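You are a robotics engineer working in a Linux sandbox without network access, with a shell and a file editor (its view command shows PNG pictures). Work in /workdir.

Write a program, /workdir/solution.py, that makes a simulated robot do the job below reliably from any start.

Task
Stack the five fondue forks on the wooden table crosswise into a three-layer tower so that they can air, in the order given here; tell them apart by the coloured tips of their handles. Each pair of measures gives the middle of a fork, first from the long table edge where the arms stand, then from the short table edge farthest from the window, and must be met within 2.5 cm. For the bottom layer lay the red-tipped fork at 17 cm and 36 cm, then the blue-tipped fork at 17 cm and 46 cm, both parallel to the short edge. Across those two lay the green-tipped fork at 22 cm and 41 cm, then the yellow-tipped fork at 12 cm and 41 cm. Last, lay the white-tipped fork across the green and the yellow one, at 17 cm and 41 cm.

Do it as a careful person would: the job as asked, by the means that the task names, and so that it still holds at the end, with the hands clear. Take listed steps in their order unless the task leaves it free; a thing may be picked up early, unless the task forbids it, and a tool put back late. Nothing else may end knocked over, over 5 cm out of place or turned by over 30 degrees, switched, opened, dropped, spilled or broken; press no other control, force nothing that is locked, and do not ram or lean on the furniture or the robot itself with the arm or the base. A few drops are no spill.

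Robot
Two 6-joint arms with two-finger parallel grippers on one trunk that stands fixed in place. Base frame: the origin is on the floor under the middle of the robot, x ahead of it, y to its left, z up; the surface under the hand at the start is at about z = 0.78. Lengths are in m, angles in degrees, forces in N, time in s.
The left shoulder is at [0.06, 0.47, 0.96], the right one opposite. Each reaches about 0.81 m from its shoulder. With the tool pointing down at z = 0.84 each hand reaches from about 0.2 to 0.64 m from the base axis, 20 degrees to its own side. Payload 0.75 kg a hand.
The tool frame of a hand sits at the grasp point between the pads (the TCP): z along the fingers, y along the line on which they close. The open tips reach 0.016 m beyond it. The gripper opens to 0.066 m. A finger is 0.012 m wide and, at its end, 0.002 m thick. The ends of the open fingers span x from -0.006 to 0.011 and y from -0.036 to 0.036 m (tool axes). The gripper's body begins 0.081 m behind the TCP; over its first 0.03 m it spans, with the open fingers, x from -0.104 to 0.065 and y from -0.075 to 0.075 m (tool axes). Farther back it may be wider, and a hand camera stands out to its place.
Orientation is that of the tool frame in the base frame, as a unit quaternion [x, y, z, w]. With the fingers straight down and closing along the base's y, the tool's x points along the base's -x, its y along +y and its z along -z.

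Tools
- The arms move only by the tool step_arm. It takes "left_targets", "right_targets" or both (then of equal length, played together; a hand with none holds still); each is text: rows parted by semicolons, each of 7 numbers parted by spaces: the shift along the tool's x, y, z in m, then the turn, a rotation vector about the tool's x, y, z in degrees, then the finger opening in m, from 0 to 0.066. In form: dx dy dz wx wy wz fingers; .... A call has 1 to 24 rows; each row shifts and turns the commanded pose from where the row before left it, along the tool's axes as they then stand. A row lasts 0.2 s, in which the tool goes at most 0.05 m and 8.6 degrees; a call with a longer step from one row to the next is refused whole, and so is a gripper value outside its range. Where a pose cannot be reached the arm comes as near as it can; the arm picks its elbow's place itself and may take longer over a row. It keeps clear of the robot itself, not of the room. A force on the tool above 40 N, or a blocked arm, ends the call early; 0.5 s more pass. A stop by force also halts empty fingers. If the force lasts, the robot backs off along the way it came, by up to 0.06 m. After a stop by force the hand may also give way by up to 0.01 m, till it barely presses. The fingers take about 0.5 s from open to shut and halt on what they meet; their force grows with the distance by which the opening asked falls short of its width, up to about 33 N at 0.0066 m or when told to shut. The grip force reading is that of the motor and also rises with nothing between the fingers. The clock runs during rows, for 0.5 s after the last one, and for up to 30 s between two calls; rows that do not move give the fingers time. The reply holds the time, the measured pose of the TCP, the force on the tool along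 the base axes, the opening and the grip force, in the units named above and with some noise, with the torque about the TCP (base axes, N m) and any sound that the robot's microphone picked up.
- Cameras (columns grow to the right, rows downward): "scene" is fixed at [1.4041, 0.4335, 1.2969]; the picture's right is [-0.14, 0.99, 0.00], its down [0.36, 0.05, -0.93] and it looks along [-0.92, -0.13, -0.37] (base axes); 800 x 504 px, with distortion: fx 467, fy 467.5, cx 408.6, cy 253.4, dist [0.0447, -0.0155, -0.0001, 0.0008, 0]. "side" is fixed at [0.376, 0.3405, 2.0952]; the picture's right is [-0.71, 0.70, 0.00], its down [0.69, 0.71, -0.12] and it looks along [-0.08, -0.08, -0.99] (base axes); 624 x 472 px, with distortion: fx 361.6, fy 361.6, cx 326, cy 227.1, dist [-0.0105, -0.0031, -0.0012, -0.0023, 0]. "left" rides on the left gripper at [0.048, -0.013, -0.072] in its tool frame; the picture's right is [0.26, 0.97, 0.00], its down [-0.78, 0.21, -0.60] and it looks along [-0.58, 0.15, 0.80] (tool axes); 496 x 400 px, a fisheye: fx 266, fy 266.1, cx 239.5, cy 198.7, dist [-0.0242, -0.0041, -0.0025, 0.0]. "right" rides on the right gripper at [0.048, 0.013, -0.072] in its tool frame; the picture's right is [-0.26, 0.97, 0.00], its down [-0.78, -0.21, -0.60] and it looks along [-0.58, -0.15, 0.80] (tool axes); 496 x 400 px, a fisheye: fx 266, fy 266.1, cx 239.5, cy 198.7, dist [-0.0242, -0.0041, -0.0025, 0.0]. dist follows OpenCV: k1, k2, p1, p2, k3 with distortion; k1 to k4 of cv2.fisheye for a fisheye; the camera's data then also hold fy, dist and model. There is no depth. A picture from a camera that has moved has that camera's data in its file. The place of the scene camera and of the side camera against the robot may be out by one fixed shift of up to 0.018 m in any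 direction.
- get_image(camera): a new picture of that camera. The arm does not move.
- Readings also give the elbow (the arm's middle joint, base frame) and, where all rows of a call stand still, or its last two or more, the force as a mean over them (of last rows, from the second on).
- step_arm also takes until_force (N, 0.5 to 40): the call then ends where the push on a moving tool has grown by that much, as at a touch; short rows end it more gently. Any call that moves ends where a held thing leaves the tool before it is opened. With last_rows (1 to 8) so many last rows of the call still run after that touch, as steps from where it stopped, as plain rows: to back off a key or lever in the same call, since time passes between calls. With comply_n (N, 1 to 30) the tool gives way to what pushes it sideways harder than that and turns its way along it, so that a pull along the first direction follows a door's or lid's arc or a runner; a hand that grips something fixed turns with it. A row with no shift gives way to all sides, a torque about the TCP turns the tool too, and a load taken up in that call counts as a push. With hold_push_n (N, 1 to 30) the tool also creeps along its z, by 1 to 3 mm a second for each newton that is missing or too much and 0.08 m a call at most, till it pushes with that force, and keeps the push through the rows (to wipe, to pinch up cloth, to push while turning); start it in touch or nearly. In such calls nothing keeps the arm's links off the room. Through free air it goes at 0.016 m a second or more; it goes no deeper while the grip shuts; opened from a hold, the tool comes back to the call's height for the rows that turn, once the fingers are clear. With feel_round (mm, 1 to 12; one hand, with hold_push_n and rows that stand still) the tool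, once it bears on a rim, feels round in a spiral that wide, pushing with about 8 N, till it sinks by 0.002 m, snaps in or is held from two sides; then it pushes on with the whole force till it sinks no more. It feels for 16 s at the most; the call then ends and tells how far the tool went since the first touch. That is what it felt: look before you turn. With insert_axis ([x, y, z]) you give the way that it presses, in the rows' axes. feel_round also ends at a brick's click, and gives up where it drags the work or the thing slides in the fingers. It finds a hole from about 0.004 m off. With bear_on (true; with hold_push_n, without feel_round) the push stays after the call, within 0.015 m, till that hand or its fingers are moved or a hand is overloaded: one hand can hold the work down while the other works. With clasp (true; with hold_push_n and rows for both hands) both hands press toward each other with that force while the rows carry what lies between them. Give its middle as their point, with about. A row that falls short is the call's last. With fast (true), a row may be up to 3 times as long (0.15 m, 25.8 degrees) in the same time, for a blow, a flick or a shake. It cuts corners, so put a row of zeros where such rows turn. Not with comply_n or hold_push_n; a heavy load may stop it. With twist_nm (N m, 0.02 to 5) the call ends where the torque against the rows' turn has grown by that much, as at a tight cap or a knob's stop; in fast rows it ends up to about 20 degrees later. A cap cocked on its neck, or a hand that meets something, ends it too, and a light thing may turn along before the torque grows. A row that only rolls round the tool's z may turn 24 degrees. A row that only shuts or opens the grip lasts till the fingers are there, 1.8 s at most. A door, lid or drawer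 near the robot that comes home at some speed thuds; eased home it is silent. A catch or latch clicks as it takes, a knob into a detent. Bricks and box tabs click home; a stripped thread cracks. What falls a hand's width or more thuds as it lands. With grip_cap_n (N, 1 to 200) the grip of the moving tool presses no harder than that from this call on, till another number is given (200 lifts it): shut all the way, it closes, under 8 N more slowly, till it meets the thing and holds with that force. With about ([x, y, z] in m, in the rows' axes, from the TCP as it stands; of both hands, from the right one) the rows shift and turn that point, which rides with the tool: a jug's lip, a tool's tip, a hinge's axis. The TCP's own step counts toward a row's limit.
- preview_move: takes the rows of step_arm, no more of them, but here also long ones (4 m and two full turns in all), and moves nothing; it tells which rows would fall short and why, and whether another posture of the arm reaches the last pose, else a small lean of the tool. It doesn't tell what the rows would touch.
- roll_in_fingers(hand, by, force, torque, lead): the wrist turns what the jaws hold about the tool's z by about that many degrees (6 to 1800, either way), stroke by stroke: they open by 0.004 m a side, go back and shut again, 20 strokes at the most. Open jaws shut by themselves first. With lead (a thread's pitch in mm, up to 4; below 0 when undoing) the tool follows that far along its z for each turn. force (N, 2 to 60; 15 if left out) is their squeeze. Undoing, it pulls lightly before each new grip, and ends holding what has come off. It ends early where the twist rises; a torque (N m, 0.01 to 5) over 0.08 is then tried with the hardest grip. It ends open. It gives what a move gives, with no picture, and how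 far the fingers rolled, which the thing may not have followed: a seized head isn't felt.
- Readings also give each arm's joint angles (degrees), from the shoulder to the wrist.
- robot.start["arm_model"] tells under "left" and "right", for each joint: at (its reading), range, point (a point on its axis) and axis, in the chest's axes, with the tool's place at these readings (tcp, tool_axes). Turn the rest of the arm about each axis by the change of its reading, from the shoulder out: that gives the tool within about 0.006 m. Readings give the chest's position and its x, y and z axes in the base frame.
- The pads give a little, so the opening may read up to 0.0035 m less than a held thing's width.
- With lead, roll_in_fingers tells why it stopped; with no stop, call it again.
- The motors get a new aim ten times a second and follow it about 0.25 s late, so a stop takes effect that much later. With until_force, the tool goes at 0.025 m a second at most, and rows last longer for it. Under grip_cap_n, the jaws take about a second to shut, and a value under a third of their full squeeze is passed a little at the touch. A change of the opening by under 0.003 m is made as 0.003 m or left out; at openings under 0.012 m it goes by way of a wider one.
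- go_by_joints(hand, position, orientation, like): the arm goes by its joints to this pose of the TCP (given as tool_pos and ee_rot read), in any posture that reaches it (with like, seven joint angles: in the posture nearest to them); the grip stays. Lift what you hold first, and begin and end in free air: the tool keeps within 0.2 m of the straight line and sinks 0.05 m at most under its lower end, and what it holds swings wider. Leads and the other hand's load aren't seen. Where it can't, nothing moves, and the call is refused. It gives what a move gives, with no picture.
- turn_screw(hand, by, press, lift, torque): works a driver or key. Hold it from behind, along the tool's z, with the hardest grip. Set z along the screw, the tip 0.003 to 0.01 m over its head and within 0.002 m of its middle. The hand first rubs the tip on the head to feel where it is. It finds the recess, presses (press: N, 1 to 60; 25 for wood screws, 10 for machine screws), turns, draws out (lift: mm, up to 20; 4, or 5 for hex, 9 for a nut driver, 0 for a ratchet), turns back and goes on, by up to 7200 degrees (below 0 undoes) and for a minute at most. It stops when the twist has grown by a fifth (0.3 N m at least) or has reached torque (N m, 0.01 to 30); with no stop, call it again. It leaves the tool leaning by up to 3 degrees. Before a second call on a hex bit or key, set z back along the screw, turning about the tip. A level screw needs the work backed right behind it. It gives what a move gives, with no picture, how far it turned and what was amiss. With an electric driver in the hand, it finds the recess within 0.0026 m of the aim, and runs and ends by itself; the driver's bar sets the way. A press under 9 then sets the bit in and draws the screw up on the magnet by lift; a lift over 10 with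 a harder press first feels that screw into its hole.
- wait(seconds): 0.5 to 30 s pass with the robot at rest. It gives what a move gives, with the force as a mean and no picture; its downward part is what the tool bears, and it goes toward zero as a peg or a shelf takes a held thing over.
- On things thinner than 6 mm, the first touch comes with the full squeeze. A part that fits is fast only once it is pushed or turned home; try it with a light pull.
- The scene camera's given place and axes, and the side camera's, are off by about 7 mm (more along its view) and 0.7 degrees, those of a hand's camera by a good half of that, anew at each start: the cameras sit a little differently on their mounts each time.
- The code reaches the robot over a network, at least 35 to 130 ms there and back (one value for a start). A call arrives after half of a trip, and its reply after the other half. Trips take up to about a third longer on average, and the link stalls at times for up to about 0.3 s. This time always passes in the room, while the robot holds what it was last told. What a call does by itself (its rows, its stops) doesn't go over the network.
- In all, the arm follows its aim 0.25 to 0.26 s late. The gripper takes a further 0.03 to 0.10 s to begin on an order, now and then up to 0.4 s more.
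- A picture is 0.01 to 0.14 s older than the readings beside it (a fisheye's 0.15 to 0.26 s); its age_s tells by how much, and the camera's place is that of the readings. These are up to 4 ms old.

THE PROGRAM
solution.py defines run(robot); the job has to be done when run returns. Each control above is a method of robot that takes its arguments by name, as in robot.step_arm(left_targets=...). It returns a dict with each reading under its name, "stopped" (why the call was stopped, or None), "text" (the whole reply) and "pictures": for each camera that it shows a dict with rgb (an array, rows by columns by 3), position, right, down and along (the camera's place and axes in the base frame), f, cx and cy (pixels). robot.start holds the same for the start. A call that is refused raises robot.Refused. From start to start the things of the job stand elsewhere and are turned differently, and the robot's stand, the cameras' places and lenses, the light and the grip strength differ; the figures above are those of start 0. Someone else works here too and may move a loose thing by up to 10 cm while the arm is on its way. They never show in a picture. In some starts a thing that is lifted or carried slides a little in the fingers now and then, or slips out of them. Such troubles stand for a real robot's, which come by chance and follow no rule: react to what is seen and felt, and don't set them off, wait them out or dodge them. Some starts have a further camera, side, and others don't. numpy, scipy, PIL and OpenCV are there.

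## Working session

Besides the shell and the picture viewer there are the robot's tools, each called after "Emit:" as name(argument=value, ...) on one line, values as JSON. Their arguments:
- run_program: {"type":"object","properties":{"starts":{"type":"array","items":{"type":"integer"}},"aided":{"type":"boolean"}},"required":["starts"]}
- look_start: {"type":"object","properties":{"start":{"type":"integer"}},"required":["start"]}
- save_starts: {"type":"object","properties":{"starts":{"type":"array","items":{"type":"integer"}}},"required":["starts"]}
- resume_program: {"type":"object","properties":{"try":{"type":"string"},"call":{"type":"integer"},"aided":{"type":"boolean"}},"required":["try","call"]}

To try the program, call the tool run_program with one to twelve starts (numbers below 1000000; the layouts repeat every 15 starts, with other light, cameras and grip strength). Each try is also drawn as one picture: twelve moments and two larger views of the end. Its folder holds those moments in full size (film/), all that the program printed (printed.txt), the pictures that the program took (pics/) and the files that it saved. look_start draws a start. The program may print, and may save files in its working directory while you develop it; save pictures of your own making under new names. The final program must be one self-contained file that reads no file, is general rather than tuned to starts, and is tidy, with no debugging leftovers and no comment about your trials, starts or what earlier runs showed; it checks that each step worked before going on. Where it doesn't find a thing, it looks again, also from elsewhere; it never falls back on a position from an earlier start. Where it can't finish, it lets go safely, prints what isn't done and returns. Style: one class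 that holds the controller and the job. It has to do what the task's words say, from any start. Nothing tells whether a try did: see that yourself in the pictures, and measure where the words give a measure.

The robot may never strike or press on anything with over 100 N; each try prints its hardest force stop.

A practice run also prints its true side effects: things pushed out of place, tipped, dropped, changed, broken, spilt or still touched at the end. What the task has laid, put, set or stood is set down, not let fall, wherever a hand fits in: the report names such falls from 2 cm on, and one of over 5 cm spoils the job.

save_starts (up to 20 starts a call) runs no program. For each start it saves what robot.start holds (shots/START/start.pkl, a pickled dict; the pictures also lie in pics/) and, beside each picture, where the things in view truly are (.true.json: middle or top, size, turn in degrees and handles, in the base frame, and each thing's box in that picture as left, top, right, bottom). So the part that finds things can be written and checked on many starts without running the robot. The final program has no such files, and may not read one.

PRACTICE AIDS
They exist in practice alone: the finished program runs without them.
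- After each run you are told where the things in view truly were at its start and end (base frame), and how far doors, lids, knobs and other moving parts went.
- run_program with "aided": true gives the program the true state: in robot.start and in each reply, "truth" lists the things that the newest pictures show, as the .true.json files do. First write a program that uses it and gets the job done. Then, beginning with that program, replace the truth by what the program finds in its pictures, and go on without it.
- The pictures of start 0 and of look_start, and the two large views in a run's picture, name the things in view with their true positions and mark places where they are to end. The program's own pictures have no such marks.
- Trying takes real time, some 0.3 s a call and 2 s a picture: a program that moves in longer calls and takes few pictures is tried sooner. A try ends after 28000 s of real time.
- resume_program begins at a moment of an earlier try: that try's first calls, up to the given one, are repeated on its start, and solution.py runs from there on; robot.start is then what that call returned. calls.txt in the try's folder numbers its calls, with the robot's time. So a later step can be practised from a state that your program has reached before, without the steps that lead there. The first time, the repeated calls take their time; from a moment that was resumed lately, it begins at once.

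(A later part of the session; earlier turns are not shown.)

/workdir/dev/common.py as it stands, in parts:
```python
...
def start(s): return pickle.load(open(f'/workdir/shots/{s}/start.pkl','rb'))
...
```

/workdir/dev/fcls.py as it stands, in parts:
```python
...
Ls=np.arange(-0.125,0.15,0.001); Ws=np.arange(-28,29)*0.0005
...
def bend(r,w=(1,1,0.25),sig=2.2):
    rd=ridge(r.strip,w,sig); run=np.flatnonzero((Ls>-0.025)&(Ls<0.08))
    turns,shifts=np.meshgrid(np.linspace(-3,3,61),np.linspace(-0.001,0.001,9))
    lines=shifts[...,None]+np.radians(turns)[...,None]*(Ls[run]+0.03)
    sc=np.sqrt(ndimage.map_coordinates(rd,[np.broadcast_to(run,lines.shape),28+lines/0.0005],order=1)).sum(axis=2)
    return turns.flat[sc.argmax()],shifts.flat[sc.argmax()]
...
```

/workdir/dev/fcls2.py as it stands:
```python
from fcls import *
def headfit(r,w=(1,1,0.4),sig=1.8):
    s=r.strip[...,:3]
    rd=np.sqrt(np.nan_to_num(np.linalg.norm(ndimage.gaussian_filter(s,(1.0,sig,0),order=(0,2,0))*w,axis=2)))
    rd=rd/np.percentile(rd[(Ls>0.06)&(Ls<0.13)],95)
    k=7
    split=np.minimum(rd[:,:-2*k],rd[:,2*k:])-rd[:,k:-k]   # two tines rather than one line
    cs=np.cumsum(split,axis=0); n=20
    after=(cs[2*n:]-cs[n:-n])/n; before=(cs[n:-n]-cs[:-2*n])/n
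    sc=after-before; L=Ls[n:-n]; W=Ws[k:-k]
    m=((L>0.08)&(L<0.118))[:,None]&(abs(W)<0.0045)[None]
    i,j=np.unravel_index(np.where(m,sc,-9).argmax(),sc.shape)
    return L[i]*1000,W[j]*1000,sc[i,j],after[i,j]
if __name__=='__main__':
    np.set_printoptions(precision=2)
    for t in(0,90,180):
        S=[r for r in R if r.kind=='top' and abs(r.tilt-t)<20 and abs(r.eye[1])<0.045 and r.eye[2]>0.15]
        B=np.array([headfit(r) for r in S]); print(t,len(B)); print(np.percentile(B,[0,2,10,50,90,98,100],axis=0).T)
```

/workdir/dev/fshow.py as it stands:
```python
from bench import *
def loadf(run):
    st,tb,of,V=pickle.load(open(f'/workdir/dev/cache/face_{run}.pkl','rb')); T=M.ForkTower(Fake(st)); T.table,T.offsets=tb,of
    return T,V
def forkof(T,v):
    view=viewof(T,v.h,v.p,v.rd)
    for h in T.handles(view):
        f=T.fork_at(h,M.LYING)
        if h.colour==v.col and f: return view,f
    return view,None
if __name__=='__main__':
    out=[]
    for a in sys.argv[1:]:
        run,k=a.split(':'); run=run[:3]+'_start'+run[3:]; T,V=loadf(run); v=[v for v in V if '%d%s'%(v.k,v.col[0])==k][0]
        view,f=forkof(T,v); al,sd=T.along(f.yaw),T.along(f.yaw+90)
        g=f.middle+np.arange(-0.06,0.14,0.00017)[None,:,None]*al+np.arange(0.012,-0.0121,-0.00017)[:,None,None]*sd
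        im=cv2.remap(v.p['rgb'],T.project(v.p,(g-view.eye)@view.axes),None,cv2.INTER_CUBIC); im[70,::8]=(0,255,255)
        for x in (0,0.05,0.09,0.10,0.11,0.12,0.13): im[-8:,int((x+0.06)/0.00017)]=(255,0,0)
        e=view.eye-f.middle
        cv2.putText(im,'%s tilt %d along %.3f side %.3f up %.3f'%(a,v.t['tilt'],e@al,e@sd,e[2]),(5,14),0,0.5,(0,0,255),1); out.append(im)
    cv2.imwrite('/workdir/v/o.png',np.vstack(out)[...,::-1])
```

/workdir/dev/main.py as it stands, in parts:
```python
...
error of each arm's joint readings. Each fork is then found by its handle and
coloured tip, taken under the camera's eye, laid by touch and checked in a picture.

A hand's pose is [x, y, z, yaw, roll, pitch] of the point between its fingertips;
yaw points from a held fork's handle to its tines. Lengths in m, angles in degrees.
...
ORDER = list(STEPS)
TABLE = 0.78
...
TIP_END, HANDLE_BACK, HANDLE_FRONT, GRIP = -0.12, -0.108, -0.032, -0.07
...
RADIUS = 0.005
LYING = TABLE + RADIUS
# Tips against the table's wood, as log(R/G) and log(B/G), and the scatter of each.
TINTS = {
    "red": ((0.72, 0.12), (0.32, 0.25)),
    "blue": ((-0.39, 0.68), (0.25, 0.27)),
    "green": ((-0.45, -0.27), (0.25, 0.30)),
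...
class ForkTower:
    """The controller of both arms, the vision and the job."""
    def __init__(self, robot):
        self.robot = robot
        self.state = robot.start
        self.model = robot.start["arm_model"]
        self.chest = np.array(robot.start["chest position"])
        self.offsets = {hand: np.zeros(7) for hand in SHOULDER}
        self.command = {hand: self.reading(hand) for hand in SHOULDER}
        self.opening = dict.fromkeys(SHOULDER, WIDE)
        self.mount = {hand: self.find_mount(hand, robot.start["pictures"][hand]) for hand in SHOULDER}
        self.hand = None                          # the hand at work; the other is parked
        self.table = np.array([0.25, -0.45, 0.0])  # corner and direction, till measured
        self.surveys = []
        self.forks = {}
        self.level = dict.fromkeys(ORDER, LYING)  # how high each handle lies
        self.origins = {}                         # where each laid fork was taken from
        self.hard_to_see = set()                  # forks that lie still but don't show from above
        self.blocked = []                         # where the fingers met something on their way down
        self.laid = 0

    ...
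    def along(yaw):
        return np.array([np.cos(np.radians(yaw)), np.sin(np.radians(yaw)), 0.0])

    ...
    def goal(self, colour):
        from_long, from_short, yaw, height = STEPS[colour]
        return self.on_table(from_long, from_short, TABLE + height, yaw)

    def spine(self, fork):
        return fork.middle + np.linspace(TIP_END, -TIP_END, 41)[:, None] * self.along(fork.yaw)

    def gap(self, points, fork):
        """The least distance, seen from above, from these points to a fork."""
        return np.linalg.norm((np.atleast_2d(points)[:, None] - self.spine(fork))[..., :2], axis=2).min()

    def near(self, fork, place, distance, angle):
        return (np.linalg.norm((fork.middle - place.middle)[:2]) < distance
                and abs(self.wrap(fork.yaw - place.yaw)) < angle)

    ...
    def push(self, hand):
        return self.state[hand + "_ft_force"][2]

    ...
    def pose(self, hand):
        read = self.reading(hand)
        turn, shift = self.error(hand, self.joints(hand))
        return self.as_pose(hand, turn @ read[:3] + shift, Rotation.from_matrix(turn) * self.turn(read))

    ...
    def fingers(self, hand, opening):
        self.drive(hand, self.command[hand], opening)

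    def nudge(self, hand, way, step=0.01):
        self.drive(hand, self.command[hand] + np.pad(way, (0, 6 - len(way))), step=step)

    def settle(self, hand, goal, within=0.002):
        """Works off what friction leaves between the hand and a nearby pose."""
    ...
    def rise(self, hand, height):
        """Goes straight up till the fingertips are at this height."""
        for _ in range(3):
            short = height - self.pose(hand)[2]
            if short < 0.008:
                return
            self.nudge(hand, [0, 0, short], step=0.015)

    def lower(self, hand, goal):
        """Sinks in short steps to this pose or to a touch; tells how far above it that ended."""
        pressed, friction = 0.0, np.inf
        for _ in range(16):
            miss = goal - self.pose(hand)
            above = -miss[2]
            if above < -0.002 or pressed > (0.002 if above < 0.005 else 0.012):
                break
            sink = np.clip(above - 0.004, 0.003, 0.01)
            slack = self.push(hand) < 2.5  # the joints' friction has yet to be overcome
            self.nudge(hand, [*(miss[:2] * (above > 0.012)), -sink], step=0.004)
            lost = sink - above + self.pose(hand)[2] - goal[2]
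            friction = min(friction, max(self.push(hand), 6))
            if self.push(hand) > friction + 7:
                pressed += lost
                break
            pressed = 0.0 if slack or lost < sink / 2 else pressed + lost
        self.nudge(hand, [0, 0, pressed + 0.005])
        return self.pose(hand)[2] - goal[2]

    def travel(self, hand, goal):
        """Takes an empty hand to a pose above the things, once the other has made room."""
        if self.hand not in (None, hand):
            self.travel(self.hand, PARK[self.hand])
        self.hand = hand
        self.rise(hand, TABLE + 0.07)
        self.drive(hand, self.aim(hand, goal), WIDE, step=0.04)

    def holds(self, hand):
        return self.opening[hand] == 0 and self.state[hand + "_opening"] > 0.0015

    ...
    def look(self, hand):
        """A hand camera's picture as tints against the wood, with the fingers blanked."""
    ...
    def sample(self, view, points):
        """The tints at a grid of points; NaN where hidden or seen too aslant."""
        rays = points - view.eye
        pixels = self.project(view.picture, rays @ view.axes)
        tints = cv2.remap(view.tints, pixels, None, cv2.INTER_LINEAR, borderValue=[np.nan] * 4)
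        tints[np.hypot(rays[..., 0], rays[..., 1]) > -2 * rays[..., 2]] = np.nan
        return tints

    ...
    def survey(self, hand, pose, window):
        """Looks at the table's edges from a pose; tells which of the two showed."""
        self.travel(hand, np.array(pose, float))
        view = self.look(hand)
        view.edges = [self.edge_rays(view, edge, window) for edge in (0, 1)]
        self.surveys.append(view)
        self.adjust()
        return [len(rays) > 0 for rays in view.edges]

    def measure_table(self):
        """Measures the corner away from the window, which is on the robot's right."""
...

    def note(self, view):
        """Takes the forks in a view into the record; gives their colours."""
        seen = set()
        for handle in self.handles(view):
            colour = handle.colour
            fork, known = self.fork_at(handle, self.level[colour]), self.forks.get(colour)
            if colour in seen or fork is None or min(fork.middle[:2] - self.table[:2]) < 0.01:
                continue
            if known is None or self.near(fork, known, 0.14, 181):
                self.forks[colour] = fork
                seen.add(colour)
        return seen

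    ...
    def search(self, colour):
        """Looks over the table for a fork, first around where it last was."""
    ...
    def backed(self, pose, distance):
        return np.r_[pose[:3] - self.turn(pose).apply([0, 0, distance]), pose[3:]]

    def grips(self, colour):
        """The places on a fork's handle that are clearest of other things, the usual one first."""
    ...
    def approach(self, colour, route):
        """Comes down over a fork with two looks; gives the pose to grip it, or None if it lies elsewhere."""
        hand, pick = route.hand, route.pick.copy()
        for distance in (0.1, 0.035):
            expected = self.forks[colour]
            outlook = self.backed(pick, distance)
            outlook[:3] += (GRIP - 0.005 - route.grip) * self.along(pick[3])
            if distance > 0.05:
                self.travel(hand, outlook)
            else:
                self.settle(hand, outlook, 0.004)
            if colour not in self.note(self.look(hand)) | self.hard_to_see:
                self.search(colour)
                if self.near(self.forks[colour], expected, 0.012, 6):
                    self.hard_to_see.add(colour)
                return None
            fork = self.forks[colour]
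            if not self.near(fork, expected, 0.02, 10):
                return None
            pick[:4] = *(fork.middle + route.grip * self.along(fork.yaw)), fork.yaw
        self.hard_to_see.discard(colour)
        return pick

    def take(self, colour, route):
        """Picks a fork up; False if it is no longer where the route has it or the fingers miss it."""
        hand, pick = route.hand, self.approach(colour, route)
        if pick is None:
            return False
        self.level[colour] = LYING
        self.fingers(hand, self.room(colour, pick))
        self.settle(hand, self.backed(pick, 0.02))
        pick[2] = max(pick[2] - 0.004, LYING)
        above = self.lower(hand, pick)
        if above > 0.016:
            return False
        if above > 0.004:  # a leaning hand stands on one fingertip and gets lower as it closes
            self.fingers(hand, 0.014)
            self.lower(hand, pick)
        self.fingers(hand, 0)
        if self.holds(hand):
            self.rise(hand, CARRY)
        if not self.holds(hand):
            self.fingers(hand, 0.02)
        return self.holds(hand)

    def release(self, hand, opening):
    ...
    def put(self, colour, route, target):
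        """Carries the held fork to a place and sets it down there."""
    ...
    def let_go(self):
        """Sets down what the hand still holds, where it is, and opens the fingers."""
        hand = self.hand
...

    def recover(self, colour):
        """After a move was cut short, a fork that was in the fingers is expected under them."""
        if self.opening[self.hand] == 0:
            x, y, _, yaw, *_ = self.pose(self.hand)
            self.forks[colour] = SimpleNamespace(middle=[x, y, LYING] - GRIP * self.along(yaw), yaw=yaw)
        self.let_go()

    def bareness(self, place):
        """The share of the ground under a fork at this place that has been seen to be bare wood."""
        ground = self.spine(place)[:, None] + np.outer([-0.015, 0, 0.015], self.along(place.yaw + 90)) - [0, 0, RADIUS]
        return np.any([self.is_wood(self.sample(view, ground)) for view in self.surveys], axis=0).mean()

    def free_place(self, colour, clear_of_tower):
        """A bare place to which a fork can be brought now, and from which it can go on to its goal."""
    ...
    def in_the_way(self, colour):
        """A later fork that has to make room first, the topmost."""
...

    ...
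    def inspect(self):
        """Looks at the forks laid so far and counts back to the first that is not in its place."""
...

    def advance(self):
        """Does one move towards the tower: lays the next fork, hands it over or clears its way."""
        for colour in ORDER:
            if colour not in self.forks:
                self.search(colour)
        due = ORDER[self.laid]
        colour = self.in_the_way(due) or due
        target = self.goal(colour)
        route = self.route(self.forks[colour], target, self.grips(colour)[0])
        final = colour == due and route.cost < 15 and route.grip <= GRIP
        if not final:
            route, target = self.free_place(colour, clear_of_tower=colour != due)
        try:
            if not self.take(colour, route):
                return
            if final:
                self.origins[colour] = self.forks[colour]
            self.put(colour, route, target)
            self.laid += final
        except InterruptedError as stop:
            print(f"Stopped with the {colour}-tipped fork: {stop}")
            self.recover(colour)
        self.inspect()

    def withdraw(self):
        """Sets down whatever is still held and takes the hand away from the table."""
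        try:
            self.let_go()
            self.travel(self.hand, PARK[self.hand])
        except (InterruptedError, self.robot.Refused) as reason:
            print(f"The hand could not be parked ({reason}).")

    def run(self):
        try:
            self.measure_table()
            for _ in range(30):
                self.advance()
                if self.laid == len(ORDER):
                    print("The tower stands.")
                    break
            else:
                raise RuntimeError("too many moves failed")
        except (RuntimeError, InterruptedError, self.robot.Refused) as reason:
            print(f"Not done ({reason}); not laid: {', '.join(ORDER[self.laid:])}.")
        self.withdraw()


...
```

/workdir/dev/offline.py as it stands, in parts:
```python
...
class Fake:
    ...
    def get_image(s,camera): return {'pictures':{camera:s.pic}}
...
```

```bash
cd /workdir/dev; export OMP_NUM_THREADS=1; cat > fcls3.py <<'EOF'
from fcls2 import *
def hyaw(r,w=(1,0.5,0.0),lo=-0.118,hi=-0.036):
    run=np.flatnonzero((Ls>lo)&(Ls<hi)); half=0.005*np.hypot(1,r.eye[1]/r.eye[2])
    sl=np.nan_to_num(np.linalg.norm(ndimage.gaussian_filter1d(r.strip[...,:3],1,axis=1,order=1)*w,axis=2))
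    turns,shifts=np.meshgrid(np.linspace(-1.5,1.5,61),np.linspace(-0.0015,0.0015,31))
    lines=shifts[...,None]+np.radians(turns)[...,None]*(Ls[run]+0.075); rows=np.broadcast_to(run,lines.shape)
    sc=sum(np.sqrt(ndimage.map_coordinates(sl,[rows,28+(lines+s)/0.0005],order=1)).sum(axis=2) for s in(half,-half))
    return turns.flat[sc.argmax()],shifts.flat[sc.argmax()]
if __name__=='__main__':
    np.set_printoptions(precision=2)
    S=[r for r in R if r.tilt<20 or r.tilt>160]
    sg=np.array([1 if r.tilt<20 else -1 for r in S]); s=np.array([r.eye[1]/r.eye[2] for r in S]); top=abs(s)<0.3
    B=np.array([bend(r) for r in S]); H=np.array([headfit(r) for r in S]); hand=np.array([r.col in('green','yellow') for r in S])
    def rep(n,u):
        res=u-1.45*sg*s
        print(n,'top',np.percentile(res[top],[2,16,50,84,98]),'s>0',np.percentile(res[s>.3],[5,50,95]),'s<0',np.percentile(res[s<-.3],[5,50,95]),'hand',np.median(res[top&hand]).round(2),np.median(res[top&~hand]).round(2))
    rep('plain',B[:,0]); end=B[:,1]+np.radians(B[:,0])*0.11
    rep('end',np.degrees(end/0.11)); rep('head',np.degrees(H[:,1]/135))
    for w in((1,.5,0),(1,.5,.3),(1,0,0),(1,.5,.1)):
        Y=np.array([hyaw(r,w) for r in S]); rep('rel %s'%(w,),B[:,0]-Y[:,0]); rep('  end',np.degrees((end-Y[:,1]-np.radians(Y[:,0])*0.155)/0.11))
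EOF
python fcls3.py
```

```text
plain top [-0.57 -0.34 -0.06  0.2   0.59] s>0 [-0.92  0.38  1.22] s<0 [-1.72 -0.17  0.41] hand -0.07 -0.04
end top [-0.83 -0.48 -0.13  0.25  0.68] s>0 [-1.03  0.4   1.52] s<0 [-1.62 -0.14  0.56] hand -0.07 -0.19
head top [-1.11 -0.51 -0.13  0.27  0.73] s>0 [-0.55  0.33  1.2 ] s<0 [-1.37 -0.58  0.44] hand 0.06 -0.27
rel (1, 0.5, 0) top [-0.6  -0.29 -0.05  0.2   0.71] s>0 [-0.97  0.47  1.22] s<0 [-1.59 -0.16  0.37] hand 0.02 -0.09
  end top [-0.8  -0.44 -0.13  0.2   0.67] s>0 [-1.11  0.78  1.65] s<0 [-1.51 -0.16  0.39] hand 0.04 -0.24
rel (1, 0.5, 0.3) top [-0.56 -0.3  -0.03  0.2   0.59] s>0 [-0.89  0.4   1.16] s<0 [-1.55 -0.16  0.27] hand -0.02 -0.05
  end top [-0.8  -0.44 -0.12  0.2   0.64] s>0 [-1.03  0.55  1.46] s<0 [-1.36 -0.15  0.59] hand 0.02 -0.21
rel (1, 0, 0) top [-0.65 -0.35 -0.08  0.16  0.83] s>0 [-0.78  0.37  1.22] s<0 [-1.61 -0.16  0.19] hand -0.0 -0.14
  end top [-0.83 -0.5  -0.18  0.16  0.98] s>0 [-0.89  0.5   1.58] s<0 [-1.62 -0.18  0.24] hand 0.0 -0.29
rel (1, 0.5, 0.1) top [-0.62 -0.29 -0.05  0.2   0.71] s>0 [-0.92  0.45  1.24] s<0 [-1.67 -0.17  0.27] hand -0.0 -0.08
  end top [-0.8  -0.45 -0.13  0.2   0.66] s>0 [-1.11  0.32  1.65] s<0 [-1.53 -0.16  0.4 ] hand 0.03 -0.23
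```

```bash
cd /workdir/dev; export OMP_NUM_THREADS=1; cat > fcls4.py <<'EOF'
from fcls3 import *
import itertools
def headfit2(r,w=(1,1,0.4),sig=1.6):
    s=r.strip[...,:3]; k=7
    g=ndimage.gaussian_filter(np.nan_to_num(s),(1.0,0.8,0))*w
    # each column against the mean of those 3.5 mm to either side
    rd=np.sqrt(np.linalg.norm(ndimage.gaussian_filter(np.nan_to_num(s),(1.0,sig,0),order=(0,2,0))*w,axis=2))
    two=np.minimum(rd[:,:-2*k],rd[:,2*k:]); n=27
    cs=np.cumsum(two,axis=0); m=10
    i0=np.arange(m,len(Ls)-n-m)
    inside=(cs[i0+n]-cs[i0])/n; out=(cs[i0]-cs[i0-m]+cs[i0+n+m]-cs[i0+n])/(2*m)
    sc=(inside-out)/np.median(rd[(Ls>0.06)&(Ls<0.13)]); L=Ls[i0]; W=Ws[k:-k]
    mk=((L>0.08))[:,None]&(abs(W)<0.003)[None]
    i,j=np.unravel_index(np.where(mk,sc,-9).argmax(),sc.shape)
    return L[i]*1000,W[j]*1000,sc[i,j]
def front(r):
    b=np.nan_to_num(r.strip[:,24:33]@np.float32([1,0.4,-0.02,0])).mean(axis=1); d=ndimage.gaussian_filter1d(b,1.2,order=1); m=(Ls>-0.045)&(Ls<-0.015)
    return Ls[m][d[m].argmin()]*1000
if __name__=='__main__':
  np.set_printoptions(precision=2)
  S=[r for r in R if r.kind=='top' and abs(r.eye[1])<0.045 and r.eye[2]>0.15]
  for r in S: r.h=headfit2(r); r.f=front(r); r.h1=headfit(r)
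  for t in(0,90,180):
    B=np.array([[*r.h,r.f,r.h[0]-r.f,r.h[0]-2*r.f] for r in S if abs(r.tilt-t)<20]); print(t,len(B)); print(np.percentile(B,[0,2,10,50,90,98,100],axis=0).T)
  for t in(0,180):
    D=np.array([b.h[0]-a.h[0] for a,b in itertools.permutations(S,2) if a.run==b.run and a.col==b.col and a.tilt<20 and abs(b.tilt-t)<20]); print(t,len(D),np.percentile(D,[0,2,10,50,90,98,100]))
EOF
python fcls4.py
```

```text
0 261
[[ 85.    87.    89.    92.    96.    98.    98.  ]
 [ -2.5   -2.5   -2.    -0.5    1.     2.     2.5 ]
 [  0.7    0.86   0.96   1.32   1.77   2.32   3.35]
 [-45.   -37.2  -33.   -31.   -30.   -30.   -29.  ]
 [118.   118.2  121.   124.   127.   133.8  143.  ]
 [148.   149.   152.   156.   158.   170.6  188.  ]]
90 51
[[ 80.    80.    80.    98.   110.   112.   112.  ]
 [ -2.5   -2.5   -2.5   -0.5    2.5    2.5    2.5 ]
 [  0.14   0.17   0.22   0.35   0.6    0.79   0.86]
 [-33.   -33.   -32.   -32.   -31.   -30.   -30.  ]
 [111.   111.   112.   130.   141.   143.   143.  ]
 [141.   142.   143.   162.   173.   174.   175.  ]]
180 29
[[ 97.    97.    99.   101.   104.6  110.88 112.  ]
 [ -2.5   -1.94  -1.5   -0.5    0.6    1.22   1.5 ]
 [  0.67   0.69   0.89   1.07   1.55   1.77   1.91]
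 [-34.   -33.44 -33.   -32.   -30.   -30.   -30.  ]
 [127.   128.12 131.   133.   135.4  140.88 142.  ]
 [157.   159.24 161.8  165.   167.2  170.88 172.  ]]
0 584 [-7. -4. -3.  0.  3.  4.  7.]
180 79 [ 0.    0.    4.8   9.   14.   15.44 17.  ]
```

```bash
cd /workdir/dev; export OMP_NUM_THREADS=1; cat > fcls5.py <<'EOF'
from fcls4 import *
from scipy.spatial.transform import Rotation
import cv2
def steel(c,drop,x0,tip=0.026,half=0.0037):
    xs=np.arange(x0,c,0.002); ts=np.arange(c+0.002,c+tip,0.002)
    return np.vstack([np.c_[xs,0*xs,-drop*(xs+0.032)/(c+0.032)]]+[np.c_[ts,0*ts+s*half,0*ts-drop] for s in(-1,1)])
def scores(r,P,sw,d,w,pw=0.5):
    out=np.zeros((4,len(sw)))
    for q in range(4):
        Q=Rotation.from_euler('X',-90*q,degrees=True).apply(P); ray=Q-r.eye; g=r.eye+ray*(-r.eye[2]/ray[:,2:])
        y=g[:,1]+np.radians(sw)[:,None]*(g[:,0]+0.07); x=np.broadcast_to((g[:,0]+0.125)/0.001,y.shape).astype(np.float32)
        a,b,c=(cv2.remap(r.strip,(28+(y+o)/0.0005).astype(np.float32),x,cv2.INTER_LINEAR) for o in(-d,0,d))
        out[q]=(np.nan_to_num(np.linalg.norm((a+c-2*b)*w,axis=2))**pw).mean(axis=1)
    return out.max(axis=1)
S=[r for r in R if r.kind=='top' and abs(r.eye[1])<0.045 and r.eye[2]>0.15]
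T=np.array([round(r.tilt/90) for r in S])
def ev(c=0.096,drop=0.0035,x0=0.03,sw=0.8,d=0.003,w=(1,1,0.4,0),tip=0.026,pw=0.5,show=False):
    A=np.array([scores(r,steel(c,drop,x0,tip),np.arange(-sw,sw+.01,0.1),d,w,pw) for r in S]); k=A.argmax(axis=1); k=np.where(k==3,1,k)
    C=np.array([[np.sum((T==t)&(k==j)) for j in range(3)] for t in range(3)])
    B=np.c_[A[:,0],np.maximum(A[:,1],A[:,3]),A[:,2]]; m=np.array([b[t]/np.delete(b,t).max() for b,t in zip(B,T)])
    print(dict(c=c,drop=drop,x0=x0,sw=sw,d=d,w=w,tip=tip,pw=pw),C.tolist(),[np.percentile(m[T==t],[5,50]).round(2).tolist() for t in range(3)])
    if show: print([(r.run,r.k,r.col,r.tilt,a.round(2)) for r,a,x in zip(S,A,m) if x<1])
if __name__=='__main__':
    for c in(0.093,0.095,0.097): ev(c=c)
    for x0 in(-0.02,0.06,0.08): ev(x0=x0,c=0.095)
    for sw in(0.4,0.6): ev(sw=sw,c=0.095)
    for d in(0.0025,0.0036): ev(d=d,c=0.095)
    for w in((1,1,0.15,0),(1,1,1,0)): ev(w=w,c=0.095)
EOF
python fcls5.py
```

```text
{'c': 0.093, 'drop': 0.0035, 'x0': 0.03, 'sw': 0.8, 'd': 0.003, 'w': (1, 1, 0.4, 0), 'tip': 0.026, 'pw': 0.5} [[237, 1, 23], [0, 51, 0], [0, 0, 29]] [[0.99, 1.06], [1.06, 1.11], [1.01, 1.04]]
{'c': 0.095, 'drop': 0.0035, 'x0': 0.03, 'sw': 0.8, 'd': 0.003, 'w': (1, 1, 0.4, 0), 'tip': 0.026, 'pw': 0.5} [[255, 0, 6], [0, 51, 0], [2, 0, 27]] [[1.02, 1.08], [1.06, 1.12], [1.0, 1.04]]
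{'c': 0.097, 'drop': 0.0035, 'x0': 0.03, 'sw': 0.8, 'd': 0.003, 'w': (1, 1, 0.4, 0), 'tip': 0.026, 'pw': 0.5} [[260, 0, 1], [0, 51, 0], [5, 0, 24]] [[1.05, 1.1], [1.06, 1.12], [0.98, 1.03]]
{'c': 0.095, 'drop': 0.0035, 'x0': -0.02, 'sw': 0.8, 'd': 0.003, 'w': (1, 1, 0.4, 0), 'tip': 0.026, 'pw': 0.5} [[253, 0, 8], [0, 51, 0], [2, 0, 27]] [[1.01, 1.06], [1.04, 1.08], [1.0, 1.03]]
{'c': 0.095, 'drop': 0.0035, 'x0': 0.06, 'sw': 0.8, 'd': 0.003, 'w': (1, 1, 0.4, 0), 'tip': 0.026, 'pw': 0.5} [[257, 0, 4], [0, 51, 0], [2, 0, 27]] [[1.02, 1.11], [1.08, 1.19], [0.99, 1.06]]
{'c': 0.095, 'drop': 0.0035, 'x0': 0.08, 'sw': 0.8, 'd': 0.003, 'w': (1, 1, 0.4, 0), 'tip': 0.026, 'pw': 0.5} [[254, 2, 5], [0, 51, 0], [1, 0, 28]] [[1.02, 1.11], [1.13, 1.29], [1.02, 1.08]]
{'c': 0.095, 'drop': 0.0035, 'x0': 0.03, 'sw': 0.4, 'd': 0.003, 'w': (1, 1, 0.4, 0), 'tip': 0.026, 'pw': 0.5} [[249, 8, 4], [1, 50, 0], [2, 1, 26]] [[1.01, 1.1], [1.07, 1.25], [0.98, 1.04]]
{'c': 0.095, 'drop': 0.0035, 'x0': 0.03, 'sw': 0.6, 'd': 0.003, 'w': (1, 1, 0.4, 0), 'tip': 0.026, 'pw': 0.5} [[257, 0, 4], [0, 51, 0], [2, 0, 27]] [[1.02, 1.09], [1.05, 1.18], [1.0, 1.04]]
{'c': 0.095, 'drop': 0.0035, 'x0': 0.03, 'sw': 0.8, 'd': 0.0025, 'w': (1, 1, 0.4, 0), 'tip': 0.026, 'pw': 0.5} [[255, 0, 6], [0, 51, 0], [2, 0, 27]] [[1.02, 1.09], [1.06, 1.13], [1.0, 1.04]]
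{'c': 0.095, 'drop': 0.0035, 'x0': 0.03, 'sw': 0.8, 'd': 0.0036, 'w': (1, 1, 0.4, 0), 'tip': 0.026, 'pw': 0.5} [[255, 0, 6], [0, 51, 0], [2, 0, 27]] [[1.02, 1.09], [1.07, 1.12], [1.0, 1.04]]
{'c': 0.095, 'drop': 0.0035, 'x0': 0.03, 'sw': 0.8, 'd': 0.003, 'w': (1, 1, 0.15, 0), 'tip': 0.026, 'pw': 0.5} [[257, 2, 2], [0, 51, 0], [2, 0, 27]] [[1.02, 1.08], [1.07, 1.14], [0.99, 1.03]]
{'c': 0.095, 'drop': 0.0035, 'x0': 0.03, 'sw': 0.8, 'd': 0.003, 'w': (1, 1, 1, 0), 'tip': 0.026, 'pw': 0.5} [[246, 2, 13], [0, 51, 0], [3, 0, 26]] [[1.0, 1.08], [1.01, 1.1], [0.99, 1.04]]
```

```bash
cd /workdir/dev; python - <<'EOF'
s=open('main.py').read()
def rep(a,b):
    global s
    assert s.count(a)==1,(s.count(a),a)
    s=s.replace(a,b)
rep('''coloured tip, taken under the camera's eye, laid by touch and checked in a picture.
''','''coloured tip, taken under the camera's eye, laid by touch and checked in a picture.
A fork that slips from the fingers is found again and, if it rolled over, turned back.
''')
rep('''LYING = TABLE + RADIUS
''','''LYING = TABLE + RADIUS
# Points on its steel: the end of the shaft, which bends to the underside, and the two tines.
STEEL = np.array([[x, 0, -0.0275 * (x + 0.032)] for x in np.arange(0.06, 0.094, 0.002)]
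                 + [[x, y, -0.0035] for x in np.arange(0.0965, 0.12, 0.002) for y in (-0.0037, 0.0037)])
''')
rep('''        self.hard_to_see = set() ''','''        self.faces = dict.fromkeys(ORDER, 0)      # quarter turns by which each fork was last seen rolled
        self.righting = dict.fromkeys(ORDER, 0)   # moves left to turn a fork upright after a fall
        self.hard_to_see = set() ''')
rep('''    def lower(self, hand, goal):
''','''    def lower(self, hand, goal, steer_above=0.012):
''')
rep('''(above > 0.012)), -sink]''','''(above > steer_above)), -sink]''')
rep('''    def note(self, view):
''','''    def face(self, view, fork):
        """By how many quarter turns to its left a fork lies rolled, going by where its steel shows."""
        def fit(quarters, swing):
            turn = Rotation.from_euler("ZX", [fork.yaw + swing, -90 * quarters], degrees=True)
            steel = fork.middle + GRIP * self.along(fork.yaw) + turn.apply(STEEL - [GRIP, 0, 0])
            lines = steel + np.outer([-0.003, 0, 0.003], self.along(fork.yaw + 90))[:, None]
            right, middle, left = self.sample(view, lines) * [1, 1, 0.3, 0]
            return np.sqrt(np.nan_to_num(np.linalg.norm(left + right - 2 * middle, axis=1))).mean()

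        return max(product(range(4), np.linspace(-0.8, 0.8, 17)), key=lambda trial: fit(*trial))[0]

    def note(self, view):
''')
rep('''            if colour not in self.note(self.look(hand)) | self.hard_to_see:
                self.search(colour)
''','''            view = self.look(hand)
            seen = colour in self.note(view)
            if distance > 0.05:
                self.faces[colour] = self.face(view, self.forks[colour]) if seen else 0
            if not seen and colour not in self.hard_to_see:
                self.search(colour)
''')
rep('''        if not self.holds(hand):
            self.fingers(hand, 0.02)
        return self.holds(hand)
''','''        if not self.holds(hand):
            raise InterruptedError("the fingers closed on nothing")
        return True
''')
rep('''        """After a move was cut short, a fork that was in the fingers is expected under them."""
        if self.opening[self.hand] == 0:
            x, y, _, yaw, *_ = self.pose(self.hand)
            self.forks[colour] = SimpleNamespace(middle=[x, y, LYING] - GRIP * self.along(yaw), yaw=yaw)
        self.let_go()
''','''        """After a move was cut short, a fork that was in the fingers is expected under them, maybe rolled over."""
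        if self.opening[self.hand] == 0:
            x, y, _, yaw, *_ = self.pose(self.hand)
            self.forks[colour] = SimpleNamespace(middle=[x, y, LYING] - GRIP * self.along(yaw), yaw=yaw)
            self.faces[colour] = 0
            self.righting[colour] = self.righting[colour] or 12
        self.let_go()

    def lies_free(self, colour):
        """Whether there is room to roll a fork over where it lies."""
        fork = self.forks[colour]
        from_long, from_short = fork.middle[:2] - self.table[:2]
        gaps = [self.gap(self.spine(fork), known) for other, known in self.forks.items() if other != colour]
        return 0.08 < from_long < 0.3 and from_short > 0.08 and min(gaps) > 0.03 and self.route(fork, fork).cost < 15

    def roll_over(self, hand, pick, side):
        """Presses the shut fingers on a handle's left (1) or right (-1) edge and draws them off it."""
        aside = side * self.along(pick[3] + 90)
        edge = self.backed(pick + [*(0.0037 * aside[:2]), RADIUS, 0, 0, 0], 0.005)
        self.fingers(hand, 0)
        self.settle(hand, edge + [0, 0, 0.015, 0, 0, 0], 0.001)
        self.lower(hand, edge, steer_above=0.001)
        for stride in (0, 0, 0, 0.004, 0.004, 0.004, 0.004, 0.004):
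            self.nudge(hand, stride * aside - [0, 0, 0.003 * (self.push(hand) < 10)])
        self.rise(hand, TABLE + 0.05)

    def turn_upright(self, colour):
        """Looks which side of a fork is up and, unless that is the right one, rolls it a quarter turn."""
        route = self.route(self.forks[colour], self.forks[colour])
        lay_on_side = self.faces[colour] % 2
        pick = self.approach(colour, route)
        if pick is None:
            return
        face = self.faces[colour]
        if face == 0 or (face == 2 and lay_on_side):  # from its side it is only ever rolled upright
            self.righting[colour] = 0
        else:
            self.roll_over(route.hand, pick, -1 if face == 1 else 1)
''')
a=s.index('    def advance(self):'); b=s.index('    def withdraw(self):')
s=s[:a]+'''    def shift(self, colour, due):
        """Lays a fork that is due, or else brings it to a free place; False if it wasn't picked up."""
        target = self.goal(colour)
        route = self.route(self.forks[colour], target, self.grips(colour)[0])
        final = due and not self.righting[colour] and route.cost < 15 and route.grip <= GRIP
        if not final:
            route, target = self.free_place(colour, clear_of_tower=not due)
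        if not self.take(colour, route):
            return False
        if final:
            self.origins[colour] = self.forks[colour]
        self.put(colour, route, target)
        self.laid += final
        return True

    def advance(self):
        """Does one move towards the tower: lays the next fork, turns it upright, hands it over or clears its way."""
        for colour in ORDER:
            if colour not in self.forks:
                self.search(colour)
        due = ORDER[self.laid]
        colour = self.in_the_way(due) or due
        self.righting[colour] = max(self.righting[colour] - 1, 0)
        try:
            if colour == due and self.righting[colour] and self.lies_free(colour):
                self.turn_upright(colour)
                return
            if not self.shift(colour, colour == due):
                return
        except InterruptedError as stop:
            print(f"Stopped with the {colour}-tipped fork: {stop}")
            self.recover(colour)
        self.inspect()

'''+s[b:]
rep('for _ in range(30):\n                self.advance()','for _ in range(60):\n                self.advance()')
open('main.py','w').write(s)
EOF
awk 'length>120' main.py; cat inject.py; export OMP_NUM_THREADS=1; cat > fcls6.py <<'EOF'
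from fshow import *
import glob
def one(run):
    T,V=loadf(run); out=[]
    for v in V:
        if getattr(v,'kind','top')!='top': continue
        view,f=forkof(T,v)
        if f is None: continue
        e=view.eye-f.middle
        if abs(e@T.along(f.yaw+90))<0.06 and e[2]>0.15: out.append((run,v.k,v.col,round(v.t['tilt']/90),getattr(v,'face',None),T.face(view,f)))
    return out
runs=[os.path.basename(f)[5:-4] for f in sorted(glob.glob('cache/face_*'))]
with mp.Pool(2) as p: R=sum(p.map(one,runs,1),[])
import collections
print(sorted(collections.Counter((r[3],r[5]) for r in R).items())); print(sorted(collections.Counter((r[4],r[5]) for r in R if r[4] is not None and r[3]==1).items()))
print([r for r in R if r[3]!=(1 if r[5]==3 else r[5])])
EOF
python fcls6.py
```

```text
# ---- development only: emulated droop and a forced rebuild
_take0 = ForkTower.take
def _take(self, colour, route):
    ok = _take0(self, colour, route)
    if ok and colour in ('green', 'yellow', 'white') and colour not in _done:
        _done.add(colour); h = route.hand
        p = self.pose(h); p[3:] = self.forks[colour].yaw, 0, route.pick[5]; p[0] = max(p[0], self.table[0] + 0.11, 0.35); p[2] = 0.81
        self.drive(h, self.aim(h, p)); self.settle(h, p); p[2] = LYING + 0.002; self.lower(h, p)
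        self.fingers(h, 0.016); self.nudge(h, [0, 0, 0, 0, 0, -24]); self.fingers(h, 0); self.rise(h, CARRY)
    return ok
_done = set()
ForkTower.take = _take
_inspect0 = ForkTower.inspect
def _inspect(self):
    _inspect0(self)
    if self.laid == 5 and STEPS['blue'][1] == 0.46:
        print('forcing a rebuild'); STEPS['blue'] = (0.17, 0.437, 0, 0.005); _inspect0(self); STEPS['blue'] = (0.17, 0.4601, 0, 0.005)
ForkTower.inspect = _inspect
[((0, 0), 254), ((0, 2), 16), ((1, 1), 37), ((1, 3), 14), ((2, 0), 1), ((2, 2), 28)]
[((1, 1), 18), ((3, 3), 8)]
[('007_start13', 22, 'yellow', 0, None, 2), ('007_start2', 29, 'white', 0, None, 2), ('007_start5', 21, 'green', 0, None, 2), ('007_start5', 21, 'yellow', 0, None, 2), ('007_start7', 16, 'blue', 0, None, 2), ('007_start7', 28, 'white', 0, None, 2), ('008_start18', 40, 'blue', 0, None, 2), ('009_start13', 29, 'yellow', 0, None, 2), ('009_start35', 18, 'green', 0, None, 2), ('009_start38', 18, 'yellow', 0, None, 2), ('009_start7', 14, 'blue', 0, None, 2), ('009_start7', 29, 'white', 0, None, 2), ('010_start54', 14, 'white', 0, None, 2), ('010_start54', 29, 'white', 0, None, 2), ('012_start54', 21, 'blue', 0, None, 2), ('012_start54', 56, 'blue', 0, None, 2), ('013_start57', 48, 'white', 2, 2, 0)]
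```

```bash
cd /workdir/dev; python - <<'EOF'
s=open('main.py').read()
def rep(a,b):
    global s
    assert s.count(a)==1,(s.count(a),a)
    s=s.replace(a,b)
rep('''            view = self.look(hand)
            seen = colour in self.note(view)
            if distance > 0.05:
                self.faces[colour] = self.face(view, self.forks[colour]) if seen else 0
            if not seen and colour not in self.hard_to_see:
                self.search(colour)
''','''            if colour not in self.note(self.look(hand)) | self.hard_to_see:
                self.search(colour)
''')
rep('''        self.faces = dict.fromkeys(ORDER, 0)      # quarter turns by which each fork was last seen rolled
''','')
rep('''        self.hard_to_see = set() ''','''        self.rolled_back = False                  # whether the last stroke began with the fork on its side
        self.hard_to_see = set() ''')
rep('''            self.faces[colour] = 0
            self.righting[colour] = self.righting[colour] or 12
''','''            self.righting[colour], self.rolled_back = self.righting[colour] or 12, False
''')
a=s.index('    def turn_upright(self'); b=s.index('    def bareness(self')
s=s[:a]+'''    def turn_upright(self, colour):
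        """Looks which side of a fork is up and, unless that is the right one, rolls it a quarter turn."""
        expected = self.forks[colour]
        route = self.route(expected, expected)
        self.travel(route.hand, self.backed(route.pick, 0.1))
        view = self.look(route.hand)
        if colour not in self.note(view):
            self.search(colour)
        elif self.near(self.forks[colour], expected, 0.02, 10):
            face = self.face(view, self.forks[colour])
            if face == 0 or (face == 2 and self.rolled_back):  # the two flat faces look nearly alike
                self.righting[colour], self.rolled_back = 0, False
            elif (pick := self.approach(colour, route)) is not None:
                self.roll_over(route.hand, pick, -1 if face == 1 else 1)
                self.rolled_back = face != 2

'''+s[b:]
open('main.py','w').write(s)
EOF
awk 'length>120' main.py; python -V
cat > inject2.py <<'EOF'

# ---- development only: forks are rolled on purpose before the job, to try the righting
_mt0 = ForkTower.measure_table
def _truth(self, hand, colour):
    tr = [t for t in self.robot.get_image(camera=hand)['truth'] if 'fork' in t['name']]
    return min(tr, key=lambda t: np.linalg.norm(np.subtract(t['centre'], self.forks[colour].middle)))
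def _mt(self):
    _mt0(self)
    for colour in ORDER:
        if colour not in self.forks: self.search(colour)
    rng = np.random.default_rng(int(self.robot.start['left_tool_pos'][0] * 1e4))
    for colour in ORDER:
        n = int(rng.choice([0, 1, 1, 2, 2])); side = int(rng.choice([-1, 1]))
        if self.forks[colour].middle[0] - self.table[0] > 0.29: side = 1
        for _ in range(n):
            pick = None
            while pick is None:
                route = self.route(self.forks[colour], self.forks[colour]); pick = self.approach(colour, route)
            self.roll_over(route.hand, pick, side)
        self.righting[colour] = 12
    print('prepared')
ForkTower.measure_table = _mt
_ro0 = ForkTower.roll_over
def _ro(self, hand, pick, side):
    c = min(self.forks, key=lambda c: self.gap(pick[:3], self.forks[c])); t0 = _truth(self, hand, c); n0 = len(self.robot.log)
    _ro0(self, hand, pick, side)
    t = _truth(self, hand, c); aside = side * self.along(pick[3] + 90)
    L = self.robot.log[n0:]; lo = [e for e in L if e[0] == 'leave' and e[1][-1] == 'lower'][0]
    F = [e[3][hand + '_ft_force'][2] for e in L if e[0] == 'step_arm'][-10:]
    print(c[0], side, 'roll %.0f off %.1f above %.1f Fmax %.0f' % (pick[4], (lo[3]['pose'][hand] - pick)[:3] @ aside * 1000, lo[2] * 1000, max(F)), 'moved %.0f' % (np.subtract(t['centre'], t0['centre']) @ aside * 1000), t0['tilt'], '->', t['tilt'], 'OK' if abs(t['tilt'] - t0['tilt']) > 45 else '--')
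ForkTower.roll_over = _ro
_fa0 = ForkTower.face
def _fa(self, view, fork):
    r = _fa0(self, view, fork); c = [c for c, f in self.forks.items() if f is fork][0]
    print('  face', c[0], r, 'true', _truth(self, view.hand, c)['tilt']); return r
ForkTower.face = _fa
EOF
cat main.py inject2.py tail0.py > ../solution.py
```

```text
Python 3.13.15
```

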